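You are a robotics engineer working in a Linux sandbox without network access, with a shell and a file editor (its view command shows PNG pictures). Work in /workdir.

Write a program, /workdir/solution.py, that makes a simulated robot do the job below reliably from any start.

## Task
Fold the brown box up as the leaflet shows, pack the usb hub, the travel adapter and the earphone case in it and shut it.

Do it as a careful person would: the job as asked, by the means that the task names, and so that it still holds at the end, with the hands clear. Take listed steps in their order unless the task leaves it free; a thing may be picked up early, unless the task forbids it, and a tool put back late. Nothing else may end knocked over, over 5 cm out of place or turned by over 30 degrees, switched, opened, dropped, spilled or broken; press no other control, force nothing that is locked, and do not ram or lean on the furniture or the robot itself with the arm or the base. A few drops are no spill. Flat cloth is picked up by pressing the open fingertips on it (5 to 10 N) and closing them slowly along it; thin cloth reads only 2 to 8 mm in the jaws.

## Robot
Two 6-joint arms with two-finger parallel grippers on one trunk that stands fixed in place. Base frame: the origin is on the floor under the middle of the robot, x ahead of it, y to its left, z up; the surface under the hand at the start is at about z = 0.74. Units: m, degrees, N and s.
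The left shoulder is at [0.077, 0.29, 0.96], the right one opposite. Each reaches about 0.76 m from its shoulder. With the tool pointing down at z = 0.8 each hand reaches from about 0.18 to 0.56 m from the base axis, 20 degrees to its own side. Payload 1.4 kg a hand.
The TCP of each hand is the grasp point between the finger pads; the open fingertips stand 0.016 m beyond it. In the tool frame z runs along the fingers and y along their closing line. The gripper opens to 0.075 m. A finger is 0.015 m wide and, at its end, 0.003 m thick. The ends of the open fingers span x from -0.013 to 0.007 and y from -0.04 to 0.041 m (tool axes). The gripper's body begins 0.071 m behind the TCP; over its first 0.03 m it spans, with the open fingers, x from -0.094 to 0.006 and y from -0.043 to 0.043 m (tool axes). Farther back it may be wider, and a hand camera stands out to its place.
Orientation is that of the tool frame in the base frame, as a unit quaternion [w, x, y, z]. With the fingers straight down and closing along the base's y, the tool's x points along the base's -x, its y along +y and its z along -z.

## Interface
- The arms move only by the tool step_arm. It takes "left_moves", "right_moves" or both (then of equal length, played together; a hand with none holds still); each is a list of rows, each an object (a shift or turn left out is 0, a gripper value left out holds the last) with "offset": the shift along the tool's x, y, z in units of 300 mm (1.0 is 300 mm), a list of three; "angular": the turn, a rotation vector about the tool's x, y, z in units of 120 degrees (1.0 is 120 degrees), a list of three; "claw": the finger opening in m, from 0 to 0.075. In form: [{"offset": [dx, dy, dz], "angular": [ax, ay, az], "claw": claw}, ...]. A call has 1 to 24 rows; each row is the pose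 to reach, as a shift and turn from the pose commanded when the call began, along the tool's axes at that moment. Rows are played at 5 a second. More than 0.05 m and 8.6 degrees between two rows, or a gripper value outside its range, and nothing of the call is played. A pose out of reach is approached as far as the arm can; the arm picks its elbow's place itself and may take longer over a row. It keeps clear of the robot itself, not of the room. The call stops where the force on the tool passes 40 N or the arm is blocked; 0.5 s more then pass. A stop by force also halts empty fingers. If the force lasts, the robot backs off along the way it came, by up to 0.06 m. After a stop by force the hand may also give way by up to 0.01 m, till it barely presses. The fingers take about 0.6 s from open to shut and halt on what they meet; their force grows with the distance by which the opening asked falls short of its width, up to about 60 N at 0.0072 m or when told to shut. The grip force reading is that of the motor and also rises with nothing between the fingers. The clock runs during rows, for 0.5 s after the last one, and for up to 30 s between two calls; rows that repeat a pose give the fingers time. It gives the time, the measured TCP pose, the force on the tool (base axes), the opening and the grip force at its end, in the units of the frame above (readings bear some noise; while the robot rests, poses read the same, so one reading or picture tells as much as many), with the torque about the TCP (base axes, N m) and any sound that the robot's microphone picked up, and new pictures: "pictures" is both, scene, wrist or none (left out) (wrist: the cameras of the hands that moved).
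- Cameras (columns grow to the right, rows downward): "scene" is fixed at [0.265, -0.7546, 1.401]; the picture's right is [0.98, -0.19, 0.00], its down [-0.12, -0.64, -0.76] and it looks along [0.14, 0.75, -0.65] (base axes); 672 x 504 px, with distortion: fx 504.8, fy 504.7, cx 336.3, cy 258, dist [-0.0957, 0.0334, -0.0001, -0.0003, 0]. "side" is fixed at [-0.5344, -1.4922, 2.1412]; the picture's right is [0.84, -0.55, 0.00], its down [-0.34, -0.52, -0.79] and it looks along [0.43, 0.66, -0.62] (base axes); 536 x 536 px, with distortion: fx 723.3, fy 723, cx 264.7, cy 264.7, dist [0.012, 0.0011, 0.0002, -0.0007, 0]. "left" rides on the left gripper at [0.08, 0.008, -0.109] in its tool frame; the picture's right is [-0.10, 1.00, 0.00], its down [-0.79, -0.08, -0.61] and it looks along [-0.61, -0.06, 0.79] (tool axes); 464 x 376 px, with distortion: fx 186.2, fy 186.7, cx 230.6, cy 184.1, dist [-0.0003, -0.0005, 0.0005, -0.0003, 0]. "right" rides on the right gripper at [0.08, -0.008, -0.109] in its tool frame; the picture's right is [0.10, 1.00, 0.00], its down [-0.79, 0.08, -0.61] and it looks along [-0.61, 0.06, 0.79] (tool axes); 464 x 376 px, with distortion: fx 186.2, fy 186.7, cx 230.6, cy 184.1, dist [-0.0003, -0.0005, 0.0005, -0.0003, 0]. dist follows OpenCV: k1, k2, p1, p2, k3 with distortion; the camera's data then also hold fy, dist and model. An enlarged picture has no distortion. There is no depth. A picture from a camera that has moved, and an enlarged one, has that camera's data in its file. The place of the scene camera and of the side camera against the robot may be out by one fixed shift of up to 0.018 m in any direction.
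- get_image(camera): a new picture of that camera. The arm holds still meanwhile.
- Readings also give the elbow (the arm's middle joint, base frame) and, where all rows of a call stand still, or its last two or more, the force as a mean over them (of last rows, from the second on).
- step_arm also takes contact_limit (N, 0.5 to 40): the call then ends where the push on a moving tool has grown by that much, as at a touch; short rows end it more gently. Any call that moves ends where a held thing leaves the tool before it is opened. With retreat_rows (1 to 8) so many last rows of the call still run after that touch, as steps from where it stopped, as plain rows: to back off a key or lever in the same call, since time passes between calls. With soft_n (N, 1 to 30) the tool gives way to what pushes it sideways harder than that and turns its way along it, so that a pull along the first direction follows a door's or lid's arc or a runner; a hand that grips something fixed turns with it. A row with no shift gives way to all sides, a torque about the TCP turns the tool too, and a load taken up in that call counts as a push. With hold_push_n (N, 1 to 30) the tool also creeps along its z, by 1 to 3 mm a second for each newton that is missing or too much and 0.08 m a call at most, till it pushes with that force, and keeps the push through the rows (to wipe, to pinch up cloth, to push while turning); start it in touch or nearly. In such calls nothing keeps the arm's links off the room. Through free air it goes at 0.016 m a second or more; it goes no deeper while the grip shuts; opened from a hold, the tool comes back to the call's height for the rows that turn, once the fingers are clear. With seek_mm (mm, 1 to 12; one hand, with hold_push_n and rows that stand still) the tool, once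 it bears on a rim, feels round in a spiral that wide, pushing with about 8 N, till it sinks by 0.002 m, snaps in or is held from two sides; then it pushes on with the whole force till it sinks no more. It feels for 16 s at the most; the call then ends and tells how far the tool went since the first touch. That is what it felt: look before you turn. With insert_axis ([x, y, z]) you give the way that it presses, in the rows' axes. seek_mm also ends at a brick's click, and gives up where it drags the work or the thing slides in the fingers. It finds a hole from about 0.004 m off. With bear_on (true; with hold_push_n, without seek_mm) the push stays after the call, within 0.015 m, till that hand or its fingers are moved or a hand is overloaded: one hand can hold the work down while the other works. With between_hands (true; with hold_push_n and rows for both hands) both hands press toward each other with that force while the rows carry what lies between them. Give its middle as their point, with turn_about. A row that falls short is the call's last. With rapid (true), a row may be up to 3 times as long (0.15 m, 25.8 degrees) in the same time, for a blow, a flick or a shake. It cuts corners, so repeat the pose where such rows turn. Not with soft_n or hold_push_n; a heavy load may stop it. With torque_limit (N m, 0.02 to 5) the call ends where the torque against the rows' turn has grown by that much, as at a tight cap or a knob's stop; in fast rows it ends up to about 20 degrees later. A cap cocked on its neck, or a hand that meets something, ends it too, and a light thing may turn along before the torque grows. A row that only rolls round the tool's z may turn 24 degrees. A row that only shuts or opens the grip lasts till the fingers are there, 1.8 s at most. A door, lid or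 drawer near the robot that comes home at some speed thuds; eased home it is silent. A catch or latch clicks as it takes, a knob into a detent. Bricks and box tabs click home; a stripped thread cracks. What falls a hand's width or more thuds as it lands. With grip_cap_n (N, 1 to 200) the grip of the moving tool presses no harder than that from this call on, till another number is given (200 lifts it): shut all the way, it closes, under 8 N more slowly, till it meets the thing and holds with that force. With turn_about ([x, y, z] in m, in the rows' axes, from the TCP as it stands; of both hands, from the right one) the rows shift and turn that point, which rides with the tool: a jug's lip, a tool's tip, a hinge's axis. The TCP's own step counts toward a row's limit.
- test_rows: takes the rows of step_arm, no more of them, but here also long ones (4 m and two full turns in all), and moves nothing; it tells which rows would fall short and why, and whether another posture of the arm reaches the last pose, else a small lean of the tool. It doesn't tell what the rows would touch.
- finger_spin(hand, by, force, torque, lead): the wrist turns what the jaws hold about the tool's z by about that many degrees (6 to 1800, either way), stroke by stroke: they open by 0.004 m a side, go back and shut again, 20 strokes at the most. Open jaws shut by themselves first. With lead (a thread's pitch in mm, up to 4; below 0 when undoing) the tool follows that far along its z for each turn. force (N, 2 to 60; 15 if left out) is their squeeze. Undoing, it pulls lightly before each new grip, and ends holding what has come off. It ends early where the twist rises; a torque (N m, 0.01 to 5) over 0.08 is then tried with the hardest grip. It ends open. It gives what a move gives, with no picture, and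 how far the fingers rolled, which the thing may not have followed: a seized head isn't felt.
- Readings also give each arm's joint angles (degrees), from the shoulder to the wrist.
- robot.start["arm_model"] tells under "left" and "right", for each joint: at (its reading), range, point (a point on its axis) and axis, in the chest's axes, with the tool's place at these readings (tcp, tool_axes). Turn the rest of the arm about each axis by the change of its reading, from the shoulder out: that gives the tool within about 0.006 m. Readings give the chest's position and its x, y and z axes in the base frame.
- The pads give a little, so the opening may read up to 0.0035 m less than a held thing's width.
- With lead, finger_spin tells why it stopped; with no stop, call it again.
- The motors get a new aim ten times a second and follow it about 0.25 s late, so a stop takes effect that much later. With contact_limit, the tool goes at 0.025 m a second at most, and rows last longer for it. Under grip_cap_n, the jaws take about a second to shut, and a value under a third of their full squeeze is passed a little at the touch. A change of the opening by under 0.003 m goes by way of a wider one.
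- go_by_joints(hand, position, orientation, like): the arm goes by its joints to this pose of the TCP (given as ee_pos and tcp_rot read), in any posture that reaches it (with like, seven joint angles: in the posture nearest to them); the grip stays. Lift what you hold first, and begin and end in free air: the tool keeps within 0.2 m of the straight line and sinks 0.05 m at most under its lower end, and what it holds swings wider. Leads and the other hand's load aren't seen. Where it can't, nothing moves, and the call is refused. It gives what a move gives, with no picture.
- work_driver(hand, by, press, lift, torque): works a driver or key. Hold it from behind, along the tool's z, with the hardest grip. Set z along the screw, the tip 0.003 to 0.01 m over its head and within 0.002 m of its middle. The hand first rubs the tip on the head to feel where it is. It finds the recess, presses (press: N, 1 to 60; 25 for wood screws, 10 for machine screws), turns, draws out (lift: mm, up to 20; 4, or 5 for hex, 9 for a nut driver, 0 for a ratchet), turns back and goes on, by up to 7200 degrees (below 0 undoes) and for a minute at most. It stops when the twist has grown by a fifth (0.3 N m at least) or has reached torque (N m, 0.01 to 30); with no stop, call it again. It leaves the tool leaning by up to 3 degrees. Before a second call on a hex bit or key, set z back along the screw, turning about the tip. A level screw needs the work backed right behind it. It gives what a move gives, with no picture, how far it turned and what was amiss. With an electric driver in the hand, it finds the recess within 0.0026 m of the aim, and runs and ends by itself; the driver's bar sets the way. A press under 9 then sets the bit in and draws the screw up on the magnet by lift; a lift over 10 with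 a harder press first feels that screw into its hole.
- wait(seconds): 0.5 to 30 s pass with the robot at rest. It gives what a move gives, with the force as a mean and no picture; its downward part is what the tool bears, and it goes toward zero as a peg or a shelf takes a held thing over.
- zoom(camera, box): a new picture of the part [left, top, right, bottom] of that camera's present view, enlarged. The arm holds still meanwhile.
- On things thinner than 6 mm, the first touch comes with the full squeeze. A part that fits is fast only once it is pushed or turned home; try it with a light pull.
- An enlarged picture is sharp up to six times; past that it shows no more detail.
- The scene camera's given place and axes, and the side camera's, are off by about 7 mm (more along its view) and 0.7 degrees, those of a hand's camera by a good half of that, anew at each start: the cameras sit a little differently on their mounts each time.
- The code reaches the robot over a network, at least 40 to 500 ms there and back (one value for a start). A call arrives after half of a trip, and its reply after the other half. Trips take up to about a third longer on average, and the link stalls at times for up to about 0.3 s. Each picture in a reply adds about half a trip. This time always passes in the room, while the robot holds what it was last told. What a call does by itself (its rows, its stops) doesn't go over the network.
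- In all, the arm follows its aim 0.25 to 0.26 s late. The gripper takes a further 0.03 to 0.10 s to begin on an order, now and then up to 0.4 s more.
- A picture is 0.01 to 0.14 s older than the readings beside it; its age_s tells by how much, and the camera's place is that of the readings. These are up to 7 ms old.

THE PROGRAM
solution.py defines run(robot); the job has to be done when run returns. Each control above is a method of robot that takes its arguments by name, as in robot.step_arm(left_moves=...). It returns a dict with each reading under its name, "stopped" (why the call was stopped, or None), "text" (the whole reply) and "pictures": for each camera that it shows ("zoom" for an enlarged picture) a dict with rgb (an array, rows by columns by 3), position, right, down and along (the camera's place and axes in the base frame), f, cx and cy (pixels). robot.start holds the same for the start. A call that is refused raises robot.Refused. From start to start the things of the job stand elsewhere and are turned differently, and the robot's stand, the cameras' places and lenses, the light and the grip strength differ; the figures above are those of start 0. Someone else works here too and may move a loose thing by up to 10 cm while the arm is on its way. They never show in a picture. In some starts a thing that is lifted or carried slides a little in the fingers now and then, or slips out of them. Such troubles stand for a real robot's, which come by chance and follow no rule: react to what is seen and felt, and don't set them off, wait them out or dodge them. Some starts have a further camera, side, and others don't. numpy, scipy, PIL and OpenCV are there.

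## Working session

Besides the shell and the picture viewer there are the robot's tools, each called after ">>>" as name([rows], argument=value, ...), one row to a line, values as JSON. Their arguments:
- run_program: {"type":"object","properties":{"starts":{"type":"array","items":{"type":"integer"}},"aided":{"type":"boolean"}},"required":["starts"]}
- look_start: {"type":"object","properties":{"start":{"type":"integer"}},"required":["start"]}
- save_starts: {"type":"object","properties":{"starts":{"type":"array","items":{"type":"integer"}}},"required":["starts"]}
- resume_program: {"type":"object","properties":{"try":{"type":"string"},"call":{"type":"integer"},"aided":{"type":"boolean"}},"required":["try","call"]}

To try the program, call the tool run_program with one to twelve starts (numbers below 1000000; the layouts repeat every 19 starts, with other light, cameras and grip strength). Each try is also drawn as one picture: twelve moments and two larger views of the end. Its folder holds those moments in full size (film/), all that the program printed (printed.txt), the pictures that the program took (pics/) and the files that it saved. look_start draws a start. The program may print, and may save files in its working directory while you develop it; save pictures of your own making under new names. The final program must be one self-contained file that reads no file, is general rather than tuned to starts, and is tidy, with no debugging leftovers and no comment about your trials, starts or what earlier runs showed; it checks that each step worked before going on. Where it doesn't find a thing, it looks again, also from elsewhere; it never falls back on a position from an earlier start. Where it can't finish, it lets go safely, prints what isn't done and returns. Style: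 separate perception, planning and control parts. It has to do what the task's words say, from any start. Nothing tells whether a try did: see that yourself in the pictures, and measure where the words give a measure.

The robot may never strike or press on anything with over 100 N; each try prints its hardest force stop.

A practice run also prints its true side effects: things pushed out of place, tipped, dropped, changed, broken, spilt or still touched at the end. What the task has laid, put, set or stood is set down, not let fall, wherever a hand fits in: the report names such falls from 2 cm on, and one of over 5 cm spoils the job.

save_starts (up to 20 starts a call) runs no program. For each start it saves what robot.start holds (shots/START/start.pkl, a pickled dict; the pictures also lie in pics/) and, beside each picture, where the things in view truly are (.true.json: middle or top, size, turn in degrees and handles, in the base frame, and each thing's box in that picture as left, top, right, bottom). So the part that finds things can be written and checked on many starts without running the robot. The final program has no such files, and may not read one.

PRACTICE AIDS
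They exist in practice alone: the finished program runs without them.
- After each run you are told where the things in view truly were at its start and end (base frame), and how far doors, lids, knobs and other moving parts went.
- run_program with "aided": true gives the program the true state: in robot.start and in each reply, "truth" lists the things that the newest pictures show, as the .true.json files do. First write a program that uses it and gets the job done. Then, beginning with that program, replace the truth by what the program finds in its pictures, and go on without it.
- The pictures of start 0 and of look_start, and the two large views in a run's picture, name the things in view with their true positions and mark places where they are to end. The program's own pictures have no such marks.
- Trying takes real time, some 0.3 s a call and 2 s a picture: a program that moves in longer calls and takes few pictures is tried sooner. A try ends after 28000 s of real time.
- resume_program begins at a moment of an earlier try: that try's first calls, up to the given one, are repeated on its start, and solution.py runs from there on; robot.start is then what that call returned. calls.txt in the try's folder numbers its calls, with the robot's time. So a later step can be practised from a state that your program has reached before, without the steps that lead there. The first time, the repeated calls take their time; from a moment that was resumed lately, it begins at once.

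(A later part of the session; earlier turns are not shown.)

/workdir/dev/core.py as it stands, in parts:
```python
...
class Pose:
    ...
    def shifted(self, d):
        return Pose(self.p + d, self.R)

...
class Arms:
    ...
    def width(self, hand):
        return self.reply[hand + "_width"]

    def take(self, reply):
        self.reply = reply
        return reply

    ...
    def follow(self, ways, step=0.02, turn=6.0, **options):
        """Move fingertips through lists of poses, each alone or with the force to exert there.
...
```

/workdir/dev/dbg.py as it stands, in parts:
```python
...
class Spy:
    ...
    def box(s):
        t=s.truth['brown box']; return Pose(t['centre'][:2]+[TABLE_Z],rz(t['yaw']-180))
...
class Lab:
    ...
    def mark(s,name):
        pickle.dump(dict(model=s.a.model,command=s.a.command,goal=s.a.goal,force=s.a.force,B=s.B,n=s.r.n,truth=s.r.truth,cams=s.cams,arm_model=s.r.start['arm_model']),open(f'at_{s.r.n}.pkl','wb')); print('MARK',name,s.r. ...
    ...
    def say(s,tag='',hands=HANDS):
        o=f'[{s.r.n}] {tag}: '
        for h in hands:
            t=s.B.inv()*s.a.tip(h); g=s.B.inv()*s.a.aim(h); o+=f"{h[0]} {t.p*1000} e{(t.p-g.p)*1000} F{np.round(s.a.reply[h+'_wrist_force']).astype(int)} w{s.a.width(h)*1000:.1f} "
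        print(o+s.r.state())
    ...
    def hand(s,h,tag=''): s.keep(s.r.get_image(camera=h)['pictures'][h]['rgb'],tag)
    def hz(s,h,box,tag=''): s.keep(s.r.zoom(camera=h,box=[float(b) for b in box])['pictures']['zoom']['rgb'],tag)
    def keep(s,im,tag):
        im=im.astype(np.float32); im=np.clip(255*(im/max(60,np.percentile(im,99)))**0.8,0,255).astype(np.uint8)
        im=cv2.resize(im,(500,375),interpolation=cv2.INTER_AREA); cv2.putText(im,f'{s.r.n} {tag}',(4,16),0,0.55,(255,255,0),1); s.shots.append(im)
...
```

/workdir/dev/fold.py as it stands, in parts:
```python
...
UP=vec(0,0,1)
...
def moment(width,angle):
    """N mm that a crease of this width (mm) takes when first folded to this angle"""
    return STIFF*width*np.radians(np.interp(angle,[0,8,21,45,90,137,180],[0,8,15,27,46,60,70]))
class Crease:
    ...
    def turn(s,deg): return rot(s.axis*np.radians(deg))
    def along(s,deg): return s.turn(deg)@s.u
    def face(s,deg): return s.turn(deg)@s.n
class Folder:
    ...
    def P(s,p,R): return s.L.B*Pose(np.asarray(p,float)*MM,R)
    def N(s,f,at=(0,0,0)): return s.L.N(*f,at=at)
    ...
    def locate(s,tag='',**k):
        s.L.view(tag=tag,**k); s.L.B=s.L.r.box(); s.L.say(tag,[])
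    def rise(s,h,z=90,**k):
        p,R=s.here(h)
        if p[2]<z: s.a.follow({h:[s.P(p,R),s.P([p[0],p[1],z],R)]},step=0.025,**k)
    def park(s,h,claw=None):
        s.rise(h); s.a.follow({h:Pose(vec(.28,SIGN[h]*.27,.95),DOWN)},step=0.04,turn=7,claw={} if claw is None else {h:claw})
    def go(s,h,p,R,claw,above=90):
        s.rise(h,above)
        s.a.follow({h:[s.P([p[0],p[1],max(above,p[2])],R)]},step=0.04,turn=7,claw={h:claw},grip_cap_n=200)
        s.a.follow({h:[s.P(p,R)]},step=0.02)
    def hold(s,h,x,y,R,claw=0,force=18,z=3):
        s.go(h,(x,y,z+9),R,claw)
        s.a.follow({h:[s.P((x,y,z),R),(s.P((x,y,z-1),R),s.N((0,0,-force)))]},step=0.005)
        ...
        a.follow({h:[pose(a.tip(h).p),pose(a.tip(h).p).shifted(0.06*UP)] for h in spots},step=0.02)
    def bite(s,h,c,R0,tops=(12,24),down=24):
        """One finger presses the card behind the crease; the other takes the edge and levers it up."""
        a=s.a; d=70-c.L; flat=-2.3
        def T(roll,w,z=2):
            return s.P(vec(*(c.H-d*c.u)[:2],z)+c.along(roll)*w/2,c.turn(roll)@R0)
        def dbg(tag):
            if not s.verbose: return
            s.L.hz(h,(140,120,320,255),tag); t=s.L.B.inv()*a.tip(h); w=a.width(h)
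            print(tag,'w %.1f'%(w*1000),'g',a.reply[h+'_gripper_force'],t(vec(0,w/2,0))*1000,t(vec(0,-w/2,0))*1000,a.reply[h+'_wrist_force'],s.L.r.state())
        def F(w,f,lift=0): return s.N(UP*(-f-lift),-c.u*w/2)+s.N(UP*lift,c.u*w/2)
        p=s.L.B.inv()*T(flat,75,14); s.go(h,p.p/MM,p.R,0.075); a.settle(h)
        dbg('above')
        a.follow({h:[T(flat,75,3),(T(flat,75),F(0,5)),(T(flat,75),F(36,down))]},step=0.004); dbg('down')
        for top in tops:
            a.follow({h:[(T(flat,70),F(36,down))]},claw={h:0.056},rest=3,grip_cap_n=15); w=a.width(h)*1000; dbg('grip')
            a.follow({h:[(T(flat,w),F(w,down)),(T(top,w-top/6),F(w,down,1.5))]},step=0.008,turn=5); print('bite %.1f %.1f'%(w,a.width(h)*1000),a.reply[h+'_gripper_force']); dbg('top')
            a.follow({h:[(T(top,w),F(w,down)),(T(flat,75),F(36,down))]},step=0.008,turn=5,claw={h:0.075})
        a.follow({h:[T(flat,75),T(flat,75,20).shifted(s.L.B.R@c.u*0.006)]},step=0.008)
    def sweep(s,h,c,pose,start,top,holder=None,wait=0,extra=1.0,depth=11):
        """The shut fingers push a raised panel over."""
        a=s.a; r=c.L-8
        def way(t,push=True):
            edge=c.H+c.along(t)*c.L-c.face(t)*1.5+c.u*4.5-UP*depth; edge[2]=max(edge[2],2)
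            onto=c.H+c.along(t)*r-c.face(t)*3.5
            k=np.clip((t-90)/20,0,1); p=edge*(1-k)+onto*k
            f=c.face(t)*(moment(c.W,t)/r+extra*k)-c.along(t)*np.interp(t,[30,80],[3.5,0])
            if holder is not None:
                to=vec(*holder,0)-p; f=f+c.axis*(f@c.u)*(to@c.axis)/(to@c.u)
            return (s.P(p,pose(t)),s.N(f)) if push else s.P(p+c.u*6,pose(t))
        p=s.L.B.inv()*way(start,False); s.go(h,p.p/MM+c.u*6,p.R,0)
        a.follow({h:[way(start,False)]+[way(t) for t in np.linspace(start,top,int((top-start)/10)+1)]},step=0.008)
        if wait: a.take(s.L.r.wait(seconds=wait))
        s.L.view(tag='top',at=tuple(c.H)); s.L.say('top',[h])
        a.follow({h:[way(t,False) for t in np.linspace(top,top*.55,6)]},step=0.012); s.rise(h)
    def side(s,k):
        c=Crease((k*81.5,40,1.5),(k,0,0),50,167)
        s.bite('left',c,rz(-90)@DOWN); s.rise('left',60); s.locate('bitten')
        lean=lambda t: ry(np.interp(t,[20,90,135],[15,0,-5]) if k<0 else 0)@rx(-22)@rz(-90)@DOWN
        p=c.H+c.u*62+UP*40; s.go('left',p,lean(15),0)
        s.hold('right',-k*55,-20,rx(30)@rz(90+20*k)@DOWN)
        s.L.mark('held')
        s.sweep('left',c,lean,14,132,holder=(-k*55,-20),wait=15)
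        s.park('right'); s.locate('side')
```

```bash
cd /workdir/dev; cat > exp.py <<'E'
from fold import *
@guarded
def run(robot,keep):
    L=Lab(robot,resume='/workdir/runs/034_start0/at_56.pkl'); keep.append(L); a=L.a; s=Folder(L); h='left'
    c=Crease((-81.5,40,1.5),(-1,0,0),50,167); d=21; flat=-2.3
    first=True
    for pitch,yaw,cap,down in ((0,0,15,24),(6,0,15,24),(-6,0,15,24),(0,5,15,24),(0,-5,15,24),(0,0,22,28),(0,0,9,16),(0,0,15,24)):
        R0=rx(pitch)@rz(-90+yaw)@DOWN
        def T(roll,w,z=2): return s.P(vec(*(c.H-d*c.u)[:2],z)+c.along(roll)*w/2,c.turn(roll)@R0)
        def F(w,f,lift=0): return s.N(UP*(-f-lift),-c.u*w/2)+s.N(UP*lift,c.u*w/2)
        def ang(): L.hz(h,(150,140,210,185),f'{pitch} {yaw} {cap}'); return f"{L.r.truth['brown box right side']['now']:.1f} w{a.width(h)*1000:.1f} g{a.reply[h+'_gripper_force']:.0f}"
        p=L.B.inv()*T(flat,75,14); s.go(h,p.p/MM,p.R,0.075,above=90 if first else 10); first=False
        a.follow({h:[T(flat,75,3),(T(flat,75),F(0,5)),(T(flat,75),F(36,down))]},step=0.004)
        a.follow({h:[(T(flat,70),F(36,down))]},claw={h:0.060},rest=5,grip_cap_n=cap); w=a.width(h)*1000; o=[f'w{w:.1f}']
        a.follow({h:[(T(flat,w),F(w,down)),(T(3,w),F(w,down,1))]},step=0.008,turn=5); o.append(ang())
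        a.take(L.r.wait(seconds=2)); o.append(ang())
        a.follow({h:[(T(flat,75),F(36,down)),T(flat,75),T(flat,75,12)]},step=0.008,turn=5,claw={h:0.075}); L.B=L.r.box()
        print(pitch,yaw,cap,o)
E
```

```text
(no output)
```

>>> resume_program(try="034_start0", call=56, aided=true)

```text
start 0: the program ran to its end; ended at 266 s after 73 calls; force stops 0; side effects: none; picture: runs/037_start0/film.png
truly, at the start (base frame, m): brown box middle [0.357, -0.037, 0.741], turned 174.0 degrees; usb hub middle [0.577, 0.141, 0.749], turned -31.0 degrees; brown box inside top [0.357, -0.039, 0.743], turned 174.0 degrees; travel adapter middle [0.551, -0.027, 0.754], turned 99.0 degrees; earphone case middle [0.551, -0.166, 0.752], turned 84.0 degrees; brown box right front ear middle [0.262, 0.085, 0.741], turned to -0.0 degrees (shut 90.0, open 0.0); brown box back wall middle [0.346, -0.149, 0.741], turned to -0.0 degrees (shut 90.0, open 0.0); brown box inner wall middle [0.374, 0.131, 0.741], turned to -0.0 degrees (shut 90.0, open 0.0); brown box wall top middle [0.371, 0.103, 0.741], turned to -0.0 degrees (shut 90.0, open 0.0); brown box right back ear middle [0.239, -0.138, 0.741], turned to 0.0 degrees (shut 90.0, open 0.0); brown box front wall middle [0.368, 0.074, 0.741], turned to -0.0 degrees (shut 90.0, open 0.0); brown box lid middle [0.335, -0.256, 0.741], turned to 0.0 degrees (shut 90.0, open 0.0); brown box right lid wing middle [0.238, -0.249, 0.741], turned to 0.0 degrees (shut 90.0, open 0.0); brown box right side middle [0.25, -0.027, 0.741], turned to -0.0 degrees (shut 90.0, open 0.0); brown box left back ear middle [0.452, -0.159, 0.741], turned to 0.0 degrees (shut 90.0, open 0.0); brown box left lid wing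 middle [0.431, -0.269, 0.741], turned to 0.0 degrees (shut 90.0, open 0.0)
truly, at the end (base frame, m): brown box middle [0.384, 0.048, 0.741], turned -179.0 degrees; usb hub middle [0.577, 0.141, 0.749], turned -31.0 degrees; brown box inside top [0.384, 0.047, 0.743], turned -179.0 degrees; travel adapter middle [0.551, -0.027, 0.754], turned 99.0 degrees; earphone case middle [0.551, -0.166, 0.752], turned 84.0 degrees; brown box right side middle [0.277, 0.047, 0.742], turned to 0.1 degrees (shut 90.0, open 0.0); brown box right front ear middle [0.276, 0.16, 0.742], turned to 0.1 degrees (shut 90.0, open 0.0); brown box front wall middle [0.383, 0.161, 0.742], turned to 0.0 degrees (shut 90.0, open 0.0); brown box wall top middle [0.382, 0.19, 0.742], turned to 0.3 degrees (shut 90.0, open 0.0); brown box right back ear middle [0.279, -0.065, 0.742], turned to 0.7 degrees (shut 90.0, open 0.0); brown box inner wall middle [0.382, 0.218, 0.742], turned to -0.0 degrees (shut 90.0, open 0.0); brown box back wall middle [0.386, -0.064, 0.742], turned to 0.0 degrees (shut 90.0, open 0.0); brown box left side middle [0.47, 0.05, 0.767], turned to 79.7 degrees (shut 90.0, open 0.0); brown box left front ear middle [0.469, 0.162, 0.767], turned to -1.0 degrees (shut 90.0, open 0.0); brown box left back ear middle [0.472, -0.062, 0.766], turned to -1.1 degrees (shut 90.0, open 0.0); brown box right lid wing middle [0.291, -0.175, 0.742], turned to 0.3 degrees (shut 90.0, open 0.0)
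truly, parts that move: brown box right front ear turns from 90 (shut) to 0 (open) degrees: -0 at the start, -0 to 0.2 on the way, 0.1 at the end; brown box back wall turns from 90 (shut) to 0 (open) degrees: -0 at the start, -0 to 0.1 on the way, 0 at the end; brown box inner wall turns from 90 (shut) to 0 (open) degrees: -0 at the start, -0 to -0 on the way, -0 at the end; brown box wall top turns from 90 (shut) to 0 (open) degrees: -0 at the start, -0 to 0.4 on the way, 0.3 at the end; brown box right back ear turns from 90 (shut) to 0 (open) degrees: 0 at the start, 0 to 0.7 on the way, 0.7 at the end; brown box front wall turns from 90 (shut) to 0 (open) degrees: -0 at the start, -0 to 0.1 on the way, 0 at the end; brown box lid turns from 90 (shut) to 0 (open) degrees: 0 at the start, 0 to 0 on the way, 0 at the end; brown box right lid wing turns from 90 (shut) to 0 (open) degrees: 0 at the start, 0 to 0.3 on the way, 0.3 at the end
0 0 15 ['w67.6', '8.2 w67.4 g14', '8.3 w67.4 g14']
6 0 15 ['w68.5', '8.7 w68.0 g14', '8.8 w68.0 g14']
-6 0 15 ['w67.2', '8.6 w67.0 g14', '8.6 w67.0 g14']
0 5 15 ['w70.1', '8.0 w69.9 g9', '8.1 w69.7 g17']
0 -5 15 ['w69.1', '8.7 w68.9 g15', '8.8 w68.7 g14']
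0 0 22 ['w69.3', '8.1 w68.9 g18', '8.2 w68.9 g17']
0 0 9 ['w67.4', '7.8 w62.6 g9', '7.9 w62.6 g9']
0 0 15 ['w68.5', '8.2 w68.3 g13', '8.3 w68.3 g14']
```

View /workdir/pics/last.png

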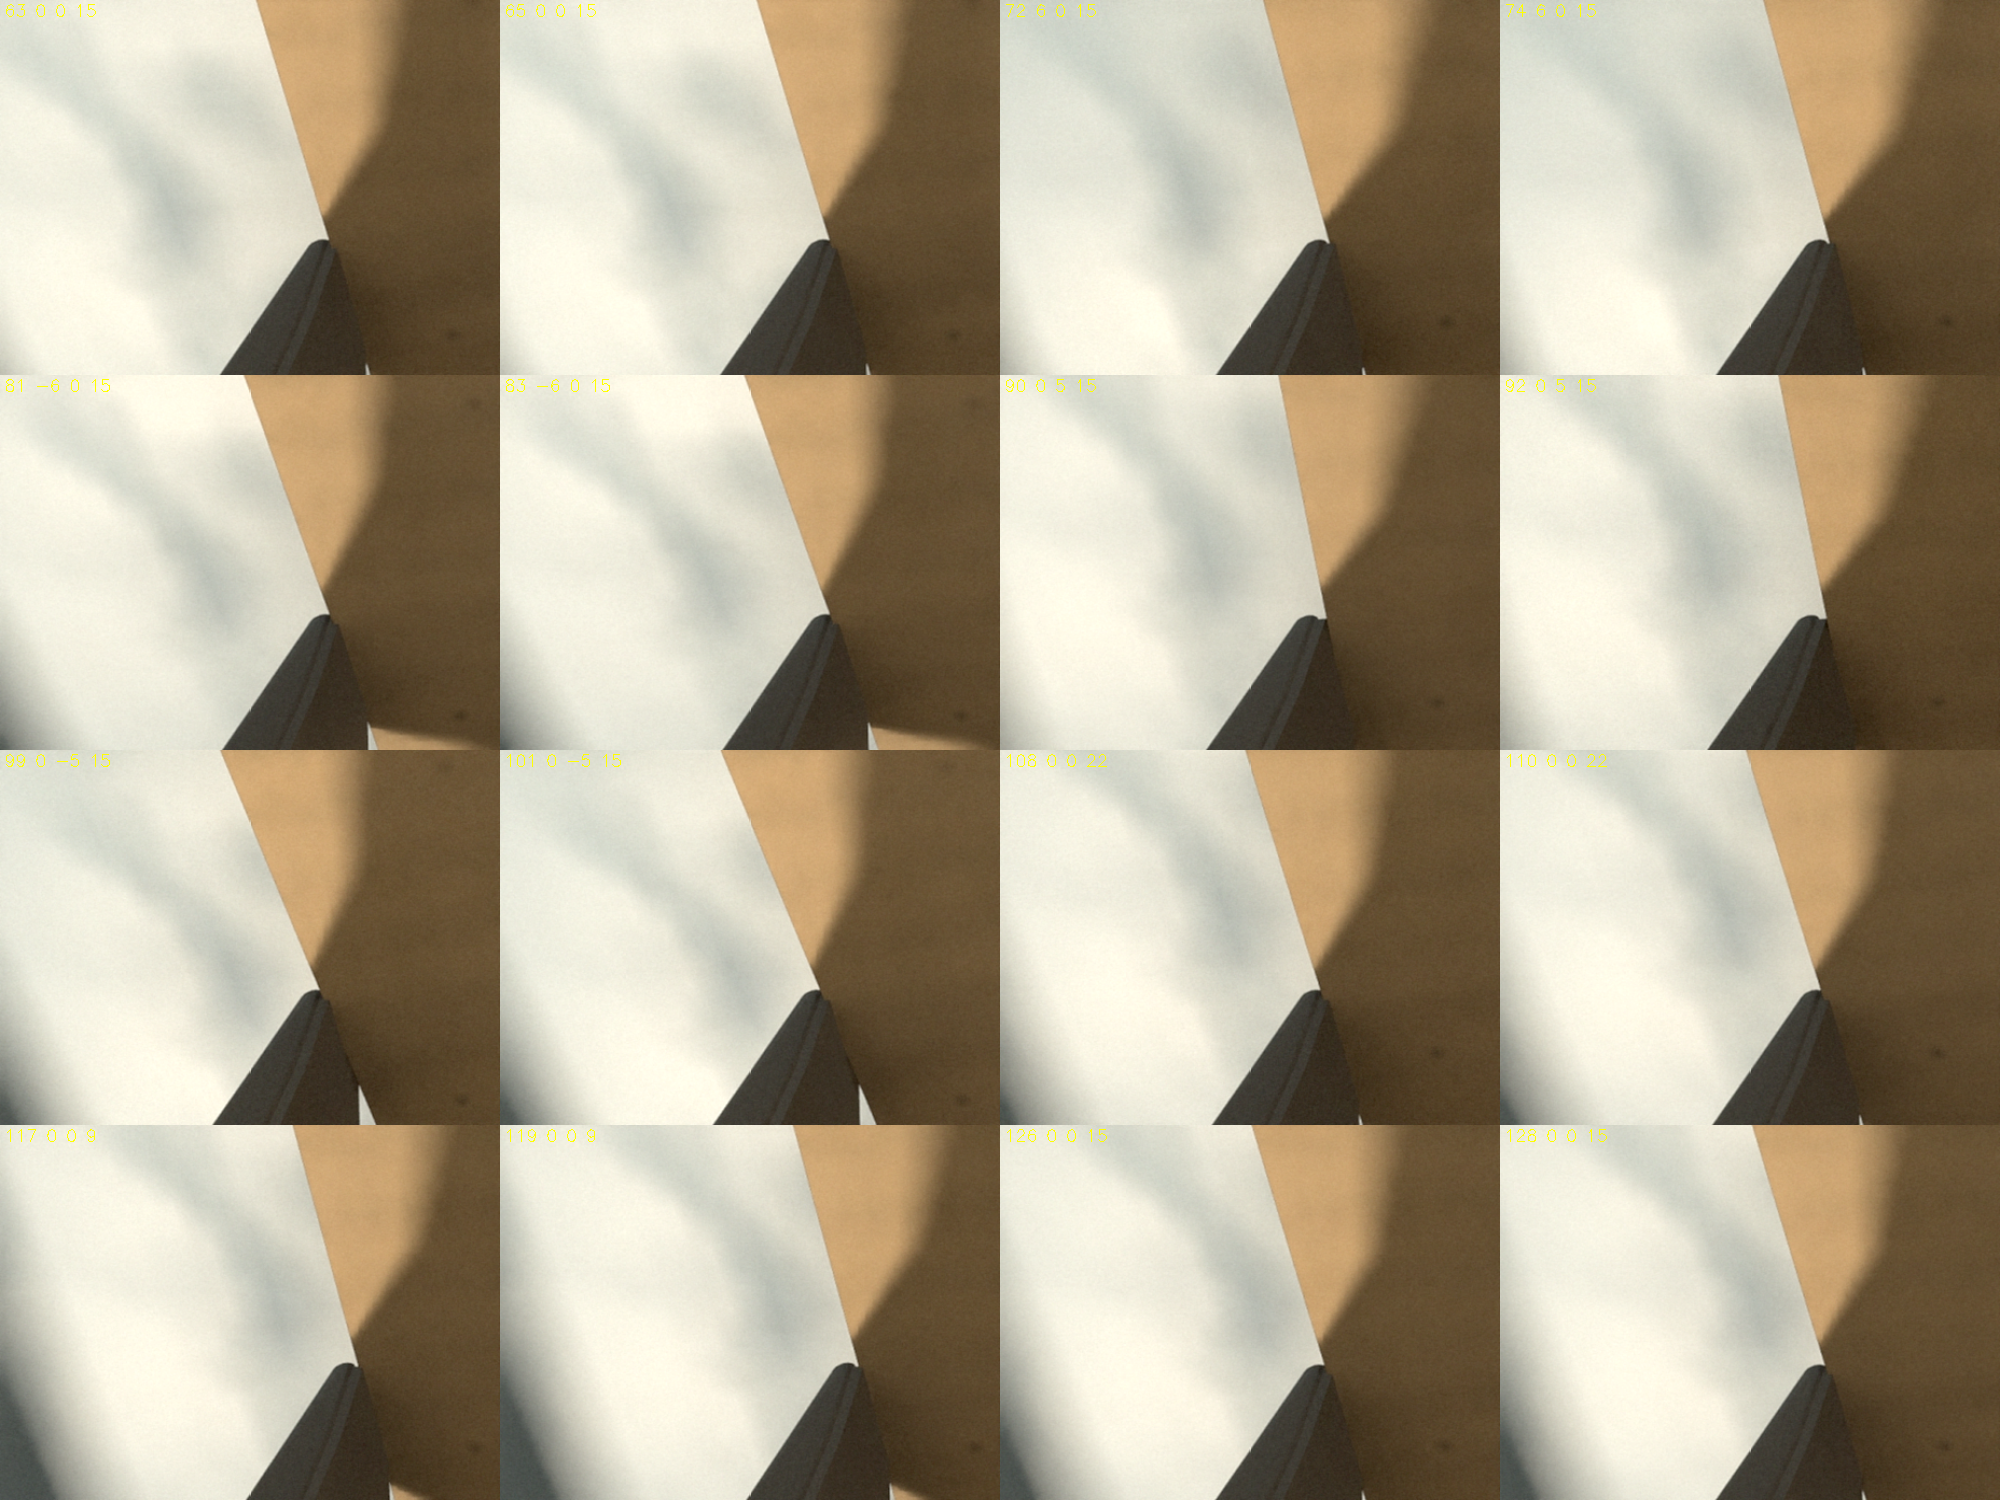

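```bash
cd /workdir/dev; cat > exp.py <<'E'
from fold import *
@guarded
def run(robot,keep):
    L=Lab(robot,resume='/workdir/runs/034_start0/at_56.pkl'); keep.append(L); a=L.a; s=Folder(L); h='left'
    for h,c,R0,name,turn,cap,down in (('left',Crease((-81.5,40,1.5),(-1,0,0),50,167),rz(-90)@DOWN,'right side',1.2,15,24),('left',Crease((0,137.8,1.5),(0,1,0),54.5,160),DOWN,'inner wall',1.2,15,24),
          ('right',Crease((-77.2,-235,1.5),(-1,0,0),41.6,147),rz(90)@DOWN,'right lid wing',1.2,15,24),('right',Crease((77.2,-235,1.5),(1,0,0),41.6,147),rz(90)@DOWN,'left lid wing',1.2,20,28),('right',Crease((0,-300.7,1.5),(0,-1,0),40.2,143),DOWN,'lid flap',0.8,15,24)):
        d=71-c.L; flat=-2.3
        def T(roll,w,z=2): return s.P(vec(*(c.H-d*c.u)[:2],z)+c.along(roll)*w/2,c.turn(roll)@R0)
        def F(w,f,lift=0): return s.N(UP*(-f-lift),-c.u*w/2)+s.N(UP*lift,c.u*w/2)
        def ang(): L.hz(h,(140,120,320,255),name); return f"{L.r.truth['brown box '+name]['now']:.1f} w{a.width(h)*1000:.1f} g{a.reply[h+'_gripper_force']:.0f}"
        if h=='right' and name[0]=='r': s.park('left')
        p=L.B.inv()*T(flat,75,14); s.go(h,p.p/MM,p.R,0.075)
        a.follow({h:[T(flat,75,3),(T(flat,75),F(0,5)),(T(flat,75),F(36,down))]},step=0.004)
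        a.follow({h:[(T(flat,70),F(36,down))]},claw={h:0.052},rest=5,grip_cap_n=cap); w=a.width(h)*1000; o=[f'w{w:.1f}']
        a.follow({h:[(T(flat,w),F(w,down)),(T(12,w-2),F(w,down,1))]},turn=turn); o.append(ang()); w=a.width(h)*1000
        a.follow({h:[(T(26,w-4),F(w,down,2))]},turn=turn); o.append(ang())
        a.follow({h:[(T(26,w),F(w,down)),(T(flat,75),F(36,down)),T(flat,75),T(flat,75,22)]},step=0.008,turn=5,claw={h:0.075}); o.append(ang()); L.B=L.r.box()
        print(name,o)
    L.say()
E
```

```text
(no output)
```

>>> resume_program(try="034_start0", call=56, aided=true)

```text
start 0: the program ran to its end; ended at 263 s after 56 calls; force stops 0; side effects: none; picture: runs/038_start0/film.png
truly, at the start (base frame, m): brown box middle [0.357, -0.037, 0.741], turned 174.0 degrees; usb hub middle [0.577, 0.141, 0.749], turned -31.0 degrees; brown box inside top [0.357, -0.039, 0.743], turned 174.0 degrees; travel adapter middle [0.551, -0.027, 0.754], turned 99.0 degrees; earphone case middle [0.551, -0.166, 0.752], turned 84.0 degrees; brown box right front ear middle [0.262, 0.085, 0.741], turned to -0.0 degrees (shut 90.0, open 0.0); brown box back wall middle [0.346, -0.149, 0.741], turned to -0.0 degrees (shut 90.0, open 0.0); brown box inner wall middle [0.374, 0.131, 0.741], turned to -0.0 degrees (shut 90.0, open 0.0); brown box wall top middle [0.371, 0.103, 0.741], turned to -0.0 degrees (shut 90.0, open 0.0); brown box right back ear middle [0.239, -0.138, 0.741], turned to 0.0 degrees (shut 90.0, open 0.0); brown box front wall middle [0.368, 0.074, 0.741], turned to -0.0 degrees (shut 90.0, open 0.0); brown box lid middle [0.335, -0.256, 0.741], turned to 0.0 degrees (shut 90.0, open 0.0); brown box right lid wing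 middle [0.238, -0.249, 0.741], turned to 0.0 degrees (shut 90.0, open 0.0); brown box right side middle [0.25, -0.027, 0.741], turned to -0.0 degrees (shut 90.0, open 0.0); brown box left back ear middle [0.452, -0.159, 0.741], turned to 0.0 degrees (shut 90.0, open 0.0); brown box left lid wing middle [0.431, -0.269, 0.741], turned to 0.0 degrees (shut 90.0, open 0.0)
truly, at the end (base frame, m): brown box middle [0.389, 0.047, 0.742], turned 179.0 degrees; usb hub middle [0.577, 0.141, 0.749], turned -31.0 degrees; brown box inside top [0.389, 0.045, 0.743], turned 179.0 degrees; travel adapter middle [0.551, -0.027, 0.754], turned 99.0 degrees; earphone case middle [0.555, -0.165, 0.752], turned 89.0 degrees; brown box lid flap middle [0.384, -0.274, 0.746], turned to 12.0 degrees (shut 90.0, open 0.0); brown box lid middle [0.385, -0.172, 0.741], turned to 0.0 degrees (shut 90.0, open 0.0); brown box left lid wing middle [0.482, -0.177, 0.746], turned to 13.5 degrees (shut 90.0, open 0.0); brown box right lid wing middle [0.289, -0.174, 0.743], turned to 5.4 degrees (shut 90.0, open 0.0); brown box back wall middle [0.387, -0.065, 0.742], turned to 0.0 degrees (shut 90.0, open 0.0); brown box left back ear middle [0.475, -0.066, 0.766], turned to -1.1 degrees (shut 90.0, open 0.0); brown box right back ear middle [0.281, -0.063, 0.747], turned to 0.2 degrees (shut 90.0, open 0.0); brown box right front ear middle [0.285, 0.161, 0.747], turned to 0.1 degrees (shut 90.0, open 0.0); brown box inner wall middle [0.392, 0.217, 0.744], turned to 3.9 degrees (shut 90.0, open 0.0); brown box wall top middle [0.392, 0.188, 0.742], turned to 2.2 degrees (shut 90.0, open 0.0); lattice grid middle [0.412, -0.545, 0.749], turned 0.0 degrees
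truly, parts that move: brown box right front ear turns from 90 (shut) to 0 (open) degrees: -0 at the start, -0 to 0.1 on the way, 0.1 at the end; brown box back wall turns from 90 (shut) to 0 (open) degrees: -0 at the start, -0.1 to 0.1 on the way, 0 at the end; brown box inner wall turns from 90 (shut) to 0 (open) degrees: -0 at the start, -0 to 19.5 on the way, 3.9 at the end; brown box wall top turns from 90 (shut) to 0 (open) degrees: -0 at the start, -0 to 15.1 on the way, 2.2 at the end; brown box right back ear turns from 90 (shut) to 0 (open) degrees: 0 at the start, 0 to 0.3 on the way, 0.2 at the end; brown box front wall turns from 90 (shut) to 0 (open) degrees: -0 at the start, -0.2 to 0.4 on the way, -0.1 at the end; brown box lid turns from 90 (shut) to 0 (open) degrees: 0 at the start, -0.1 to 0.1 on the way, 0 at the end; brown box right lid wing turns from 90 (shut) to 0 (open) degrees: 0 at the start, 0 to 5.4 on the way, 5.4 at the end
right side ['w67.6', '21.5 w66.1 g15', '11.3 w52.5 g0', '11.3 w74.8 g0']
inner wall ['w69.7', '10.2 w68.7 g11', '19.5 w52.5 g4', '3.9 w75.0 g0']
right lid wing ['w65.5', '5.4 w57.8 g0', '5.4 w51.9 g0', '5.4 w75.0 g0']
left lid wing ['w70.3', '25.3 w64.9 g11', '13.5 w51.0 g0', '13.5 w75.0 g0']
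lid flap ['w69.9', '25.3 w67.8 g10', '12.0 w50.8 g0', '12.0 w74.8 g0']
[112] : l [-119.   223.9  211.4] e[-6.2  2.9  1.4] F[0 0 0] w75.0 r [   1.4 -311.3   19.6] e[ 1.4 -5.  -0.9] F[-1  0 -1] w74.8 box [0.389, 0.047, 0.742] -1 tilt 0 Lbe=-1 top=2 in=4 Rw=5 Lw=14 flap=12
```

```bash
cd /workdir/dev; python3 - <<'E'
s=open('fold.py').read()
i=s.index("    def bite("); j=s.index("    def sweep(")
s=s[:i]+'''    def bite(s,h,c,R0,top=22,down=24):
        """One finger presses the card behind the crease; the other takes the edge and levers it up."""
        a=s.a; d=71-c.L; flat=-2.3
        def T(roll,w,z=2):
            return s.P(vec(*(c.H-d*c.u)[:2],z)+c.along(roll)*w/2,c.turn(roll)@R0)
        def F(w,f,lift=0): return s.N(UP*(-f-lift),-c.u*w/2)+s.N(UP*lift,c.u*w/2)
        p=s.L.B.inv()*T(flat,75,14); s.go(h,p.p/MM,p.R,0.075)
        a.follow({h:[T(flat,75,3),(T(flat,75),F(0,5)),(T(flat,75),F(36,down))]},step=0.004)
        for k,roll in enumerate((13,top,top,top)):
            a.follow({h:[(T(flat,70),F(36,down))]},claw={h:0.048},rest=4,grip_cap_n=15); w=a.width(h)*1000
            a.follow({h:[(T(flat,w),F(w,down)),(T(roll,w-roll/5),F(w,down,1.5))]},turn=1.3); held=a.width(h)>0.053 and a.reply[h+'_gripper_force']>4
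            print('bite %.1f %.1f'%(w,a.width(h)*1000),a.reply[h+'_gripper_force'])
            a.follow({h:[(T(roll,w),F(w,down)),(T(roll,75),F(75,down)),(T(flat,75),F(36,down))]},step=0.008,turn=5,claw={h:0.075})
            if held and k: break
        a.follow({h:[T(flat,75),T(flat,75,25).shifted(s.L.B.R@c.u*0.006)]},step=0.008)
'''+s[j:]
s+='''    def ear(s,k,end):
        """k: far or near side; end: front or back"""
        h='left' if end>0 else 'right'; lean=s.L.r.truth['brown box '+('left' if k>0 else 'right')+' side']['now']
        side=Crease((k*81.5,0,1.5),(k,0,0),50,167)
        c=Crease(side.H+side.along(lean)*32+vec(0,end*83.3,0),(0,end,0),58,46,side.face(lean))
        R=ry(-6 if k>0 else 4)@rx(-12*end)@rz(65*end)@DOWN
        def way(t,push=True):
            p=c.H+c.along(t)*38-c.face(t)*(7 if push else 16)
            return (s.P(p,R),s.N(c.face(t)*moment(46,t)/38)) if push else s.P(p,R)
        p=s.L.B.inv()*way(0,False); s.go(h,p.p/MM,R,0,above=75)
        s.a.follow({h:[way(t) for t in range(0,151,15)]},step=0.01)
        s.a.take(s.L.r.wait(seconds=5))
        s.L.hand(h,'top'); s.L.say('top',[h])
        s.a.follow({h:[way(t,False) for t in range(150,79,-14)]},step=0.012); s.rise(h,75)
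        s.L.hand(h,'ear'); s.L.say('ear',[])
'''
open('fold.py','w').write(s)
E
cat > exp.py <<'E'
from fold import *
@guarded
def run(robot,keep):
    L=Lab(robot,resume='/workdir/runs/034_start0/at_56.pkl'); keep.append(L); a=L.a; F=Folder(L)
    F.side(-1); L.mark('near')
    F.park('left')
    F.hold('right',0,-55,rx(30)@rz(90)@DOWN,claw=0.075); L.mark('held')
    F.ear(1,1); F.ear(-1,1); F.park('left'); F.park('right'); F.locate(); L.mark('front ears')
E
```

```text
(no output)
```

>>> resume_program(try="034_start0", call=56, aided=true)

```text
start 0: the program ran to its end; ended at 279 s after 56 calls; force stops 0; side effects: none; picture: runs/039_start0/film.png
truly, at the start (base frame, m): brown box middle [0.357, -0.037, 0.741], turned 174.0 degrees; usb hub middle [0.577, 0.141, 0.749], turned -31.0 degrees; brown box inside top [0.357, -0.039, 0.743], turned 174.0 degrees; travel adapter middle [0.551, -0.027, 0.754], turned 99.0 degrees; earphone case middle [0.551, -0.166, 0.752], turned 84.0 degrees; brown box right front ear middle [0.262, 0.085, 0.741], turned to -0.0 degrees (shut 90.0, open 0.0); brown box back wall middle [0.346, -0.149, 0.741], turned to -0.0 degrees (shut 90.0, open 0.0); brown box inner wall middle [0.374, 0.131, 0.741], turned to -0.0 degrees (shut 90.0, open 0.0); brown box wall top middle [0.371, 0.103, 0.741], turned to -0.0 degrees (shut 90.0, open 0.0); brown box right back ear middle [0.239, -0.138, 0.741], turned to 0.0 degrees (shut 90.0, open 0.0); brown box front wall middle [0.368, 0.074, 0.741], turned to -0.0 degrees (shut 90.0, open 0.0); brown box lid middle [0.335, -0.256, 0.741], turned to 0.0 degrees (shut 90.0, open 0.0); brown box right lid wing middle [0.238, -0.249, 0.741], turned to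 0.0 degrees (shut 90.0, open 0.0); brown box right side middle [0.25, -0.027, 0.741], turned to -0.0 degrees (shut 90.0, open 0.0); brown box left back ear middle [0.452, -0.159, 0.741], turned to 0.0 degrees (shut 90.0, open 0.0); brown box left lid wing middle [0.431, -0.269, 0.741], turned to 0.0 degrees (shut 90.0, open 0.0)
truly, at the end (base frame, m): brown box middle [0.401, 0.048, 0.741], turned 179.0 degrees; usb hub middle [0.577, 0.141, 0.749], turned -31.0 degrees; brown box inside top [0.401, 0.047, 0.743], turned 179.0 degrees; travel adapter middle [0.551, -0.027, 0.754], turned 99.0 degrees; earphone case middle [0.551, -0.166, 0.752], turned 84.0 degrees; brown box right lid wing middle [0.3, -0.173, 0.742], turned to 0.3 degrees (shut 90.0, open 0.0); brown box right front ear middle [0.296, 0.163, 0.745], turned to -0.5 degrees (shut 90.0, open 0.0); brown box lid flap middle [0.395, -0.273, 0.742], turned to 0.3 degrees (shut 90.0, open 0.0); brown box inner wall middle [0.404, 0.218, 0.742], turned to -0.0 degrees (shut 90.0, open 0.0); brown box wall top middle [0.403, 0.189, 0.742], turned to 0.3 degrees (shut 90.0, open 0.0); brown box lid middle [0.397, -0.171, 0.742], turned to -0.2 degrees (shut 90.0, open 0.0); brown box front wall middle [0.403, 0.161, 0.742], turned to 0.3 degrees (shut 90.0, open 0.0); brown box left front ear middle [0.463, 0.133, 0.774], turned to 84.6 degrees (shut 90.0, open 0.0); brown box right back ear middle [0.292, -0.062, 0.745], turned to 0.3 degrees (shut 90.0, open 0.0); door lever middle [0.089, 0.514, 1.021], turned to -0.0 degrees (shut 0.0, open 40.0); brown box right side middle [0.294, 0.05, 0.745], turned to 8.0 degrees (shut 90.0, open 0.0)
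truly, parts that move: brown box right front ear turns from 90 (shut) to 0 (open) degrees: -0 at the start, -0.5 to 0.1 on the way, -0.5 at the end; brown box back wall turns from 90 (shut) to 0 (open) degrees: -0 at the start, -0 to 0.2 on the way, 0.1 at the end; brown box inner wall turns from 90 (shut) to 0 (open) degrees: -0 at the start, -0 to -0 on the way, -0 at the end; brown box wall top turns from 90 (shut) to 0 (open) degrees: -0 at the start, -0 to 0.4 on the way, 0.3 at the end; brown box right back ear turns from 90 (shut) to 0 (open) degrees: 0 at the start, 0 to 0.3 on the way, 0.3 at the end; brown box front wall turns from 90 (shut) to 0 (open) degrees: -0 at the start, -0 to 0.3 on the way, 0.3 at the end; brown box lid turns from 90 (shut) to 0 (open) degrees: 0 at the start, -0.2 to 0 on the way, -0.2 at the end; brown box right lid wing turns from 90 (shut) to 0 (open) degrees: 0 at the start, 0 to 0.3 on the way, 0.3 at the end
bite 67.6 66.1 12.4
bite 67.2 53.1 4.6
[69] bitten: box [0.4, 0.047, 0.741] 0 tilt 0 Rs=13 Ls=80 Lfe=-1 Lbe=-1
MARK held 75
[82] top: l [-22.2  25.8  45.7] e[ 33.8 -14.2  10.6] F[-2  0  1] w0.0 box [0.4, 0.048, 0.741] -1 tilt 0 Rs=13 Ls=80 Lfe=-1 Lbe=-1
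[87] side: box [0.4, 0.048, 0.741] -1 tilt 0 Rs=13 Ls=80 Lfe=-1
MARK near 87
MARK held 91
  MSG 96 taken
[96] top: l [69.9 53.9 41.1] e[7.3 0.  3.6] F[-3  1  0] w0.0 box [0.401, 0.048, 0.741] -1 tilt 0 Rs=13 Ls=73 Lfe=145 Lbe=-1
  MSG 99 taken
[99] ear: box [0.401, 0.048, 0.741] -1 tilt 0 Rs=13 Ls=74 Lfe=85 Lbe=-1
  MSG 104 taken
[104] top: l [-114.1   53.2   30.4] e[-7.  -0.7 -2.7] F[1 1 1] w0.0 box [0.401, 0.048, 0.741] -1 tilt 0 Rs=8 Ls=74 Rfe=-0 Lfe=85 Lbe=-1
  MSG 107 taken
[107] ear: box [0.401, 0.048, 0.741] -1 tilt 0 Rs=8 Ls=74 Rfe=-0 Lfe=85 Lbe=-1
[112] : box [0.401, 0.048, 0.741] -1 tilt 0 Rs=8 Rfe=-0 Lfe=85
MARK front ears 112
```

View /workdir/pics/last.png

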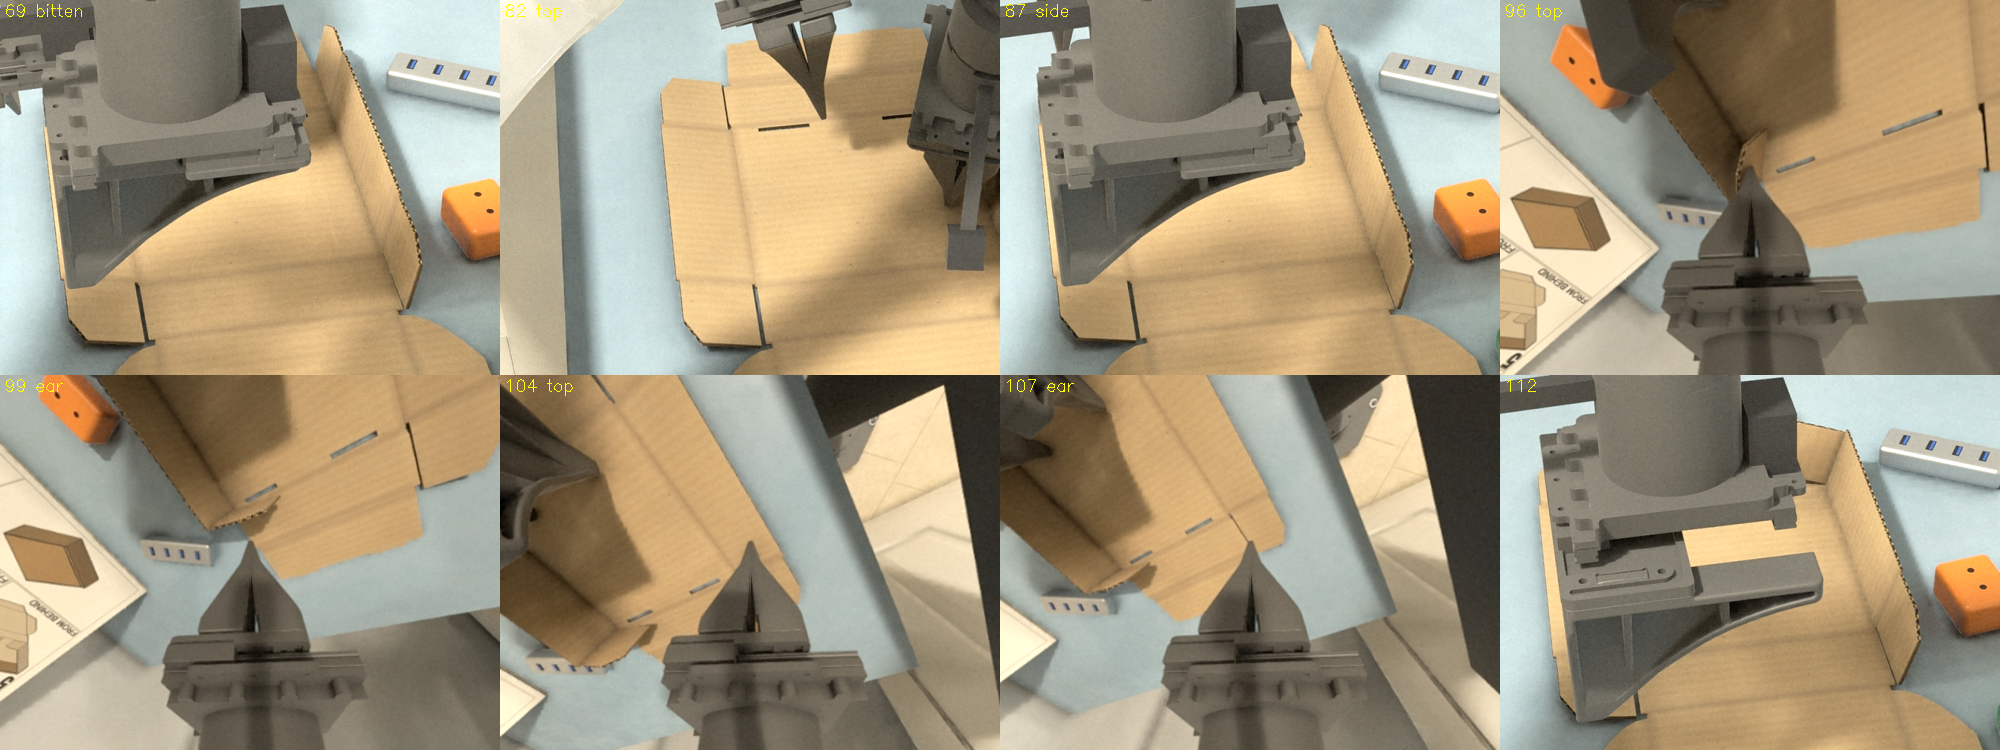

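```bash
cd /workdir/dev; python3 - <<'E'
s=open('fold.py').read()
s=s.replace("held=a.width(h)>0.053 and a.reply[h+'_gripper_force']>4","held=a.width(h)>(w-12)*MM and a.reply[h+'_gripper_force']>6")
s=s.replace("[15,0,-5]","[-8,-5,-5]").replace("lean(15)","lean(0)")
open('fold.py','w').write(s)
E

```

```text
(no output)
```

>>> resume_program(try="034_start0", call=56, aided=true)

```text
start 0: the program ran to its end; ended at 175 s after 16 calls; force stops 0; side effects: kit box is still touched; kit box right side is still touched; picture: runs/040_start0/film.png
truly, at the start (base frame, m): brown box middle [0.357, -0.037, 0.741], turned 174.0 degrees; usb hub middle [0.577, 0.141, 0.749], turned -31.0 degrees; brown box inside top [0.357, -0.039, 0.743], turned 174.0 degrees; travel adapter middle [0.551, -0.027, 0.754], turned 99.0 degrees; earphone case middle [0.551, -0.166, 0.752], turned 84.0 degrees; brown box right front ear middle [0.262, 0.085, 0.741], turned to -0.0 degrees (shut 90.0, open 0.0); brown box back wall middle [0.346, -0.149, 0.741], turned to -0.0 degrees (shut 90.0, open 0.0); brown box inner wall middle [0.374, 0.131, 0.741], turned to -0.0 degrees (shut 90.0, open 0.0); brown box wall top middle [0.371, 0.103, 0.741], turned to -0.0 degrees (shut 90.0, open 0.0); brown box right back ear middle [0.239, -0.138, 0.741], turned to 0.0 degrees (shut 90.0, open 0.0); brown box front wall middle [0.368, 0.074, 0.741], turned to -0.0 degrees (shut 90.0, open 0.0); brown box lid middle [0.335, -0.256, 0.741], turned to 0.0 degrees (shut 90.0, open 0.0); brown box right lid wing middle [0.238, -0.249, 0.741], turned to 0.0 degrees (shut 90.0, open 0.0); brown box right side middle [0.25, -0.027, 0.741], turned to -0.0 degrees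 (shut 90.0, open 0.0); brown box left back ear middle [0.452, -0.159, 0.741], turned to 0.0 degrees (shut 90.0, open 0.0); brown box left lid wing middle [0.431, -0.269, 0.741], turned to 0.0 degrees (shut 90.0, open 0.0)
truly, at the end (base frame, m): brown box middle [0.396, 0.046, 0.741], turned 179.0 degrees; usb hub middle [0.577, 0.141, 0.749], turned -31.0 degrees; brown box inside top [0.396, 0.045, 0.743], turned 179.0 degrees; travel adapter middle [0.551, -0.027, 0.754], turned 99.0 degrees; earphone case middle [0.551, -0.166, 0.752], turned 84.0 degrees; brown box right side middle [0.293, 0.047, 0.755], turned to 32.3 degrees (shut 90.0, open 0.0); brown box right front ear middle [0.294, 0.16, 0.755], turned to 0.1 degrees (shut 90.0, open 0.0); brown box front wall middle [0.397, 0.159, 0.742], turned to 0.2 degrees (shut 90.0, open 0.0); brown box wall top middle [0.398, 0.187, 0.742], turned to 0.3 degrees (shut 90.0, open 0.0); brown box right back ear middle [0.292, -0.065, 0.755], turned to 0.3 degrees (shut 90.0, open 0.0); brown box inner wall middle [0.398, 0.216, 0.742], turned to -0.0 degrees (shut 90.0, open 0.0); brown box back wall middle [0.395, -0.066, 0.742], turned to 0.1 degrees (shut 90.0, open 0.0); brown box left side middle [0.482, 0.045, 0.767], turned to 79.7 degrees (shut 90.0, open 0.0); brown box left front ear middle [0.484, 0.158, 0.767], turned to -1.1 degrees (shut 90.0, open 0.0); brown box left back ear middle [0.482, -0.066, 0.766], turned to -1.2 degrees (shut 90.0, open 0.0); brown box right lid wing middle [0.297, -0.175, 0.742], turned to 0.2 degrees (shut 90.0, open 0.0)
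truly, parts that move: brown box right front ear turns from 90 (shut) to 0 (open) degrees: -0 at the start, -0 to 0.1 on the way, 0.1 at the end; brown box back wall turns from 90 (shut) to 0 (open) degrees: -0 at the start, -0 to 0.1 on the way, 0.1 at the end; brown box inner wall turns from 90 (shut) to 0 (open) degrees: -0 at the start, -0 to -0 on the way, -0 at the end; brown box wall top turns from 90 (shut) to 0 (open) degrees: -0 at the start, -0 to 0.4 on the way, 0.3 at the end; brown box right back ear turns from 90 (shut) to 0 (open) degrees: 0 at the start, 0 to 0.3 on the way, 0.3 at the end; brown box front wall turns from 90 (shut) to 0 (open) degrees: -0 at the start, -0 to 0.3 on the way, 0.2 at the end; brown box lid turns from 90 (shut) to 0 (open) degrees: 0 at the start, 0 to 0 on the way, 0 at the end; brown box right lid wing turns from 90 (shut) to 0 (open) degrees: 0 at the start, 0 to 0.2 on the way, 0.2 at the end
bite 67.8 65.3 11.6
bite 66.6 49.3 3.3
bite 49.1 48.7 0.0
  MSG 71 stopped in row 15 (left hand): the held thing left the tool; the commanded pose is now the measured one
 File "/workdir/dev/fold.py", line 60, in bite
    a.follow({h:[(T(flat,w),F(w,down)),(T(roll,w-roll/5),F(w,down,1.5))]},turn=1.3); held=a.width(h)>(w-12)*MM and a.reply[h+'_gripper_force']>6
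    ~~~~~~~~^^^^^^^^^^^^^^^^^^^^^^^^^^^^^^^^^^^^^^^^^^^^^^^^^^^^^^^^^^^^^^^^^^^^^^^
  File "/workdir/dev/core.py", line 305, in follow
    self.play({h: p[1:] for h, p in paths.items()}, forces, **options)
    ~~~~~~~~~^^^^^^^^^^^^^^^^^^^^^^^^^^^^^^^^^^^^^^^^^^^^^^^^^^^^^^^^^
  File "/workdir/dev/core.py", line 281, in play
    raise Trouble(reply["stopped"] or "a pose is out of reach")
core.Trouble: stopped in row 15 (left hand): the held thing left the tool; the commanded pose is now the measured one
```

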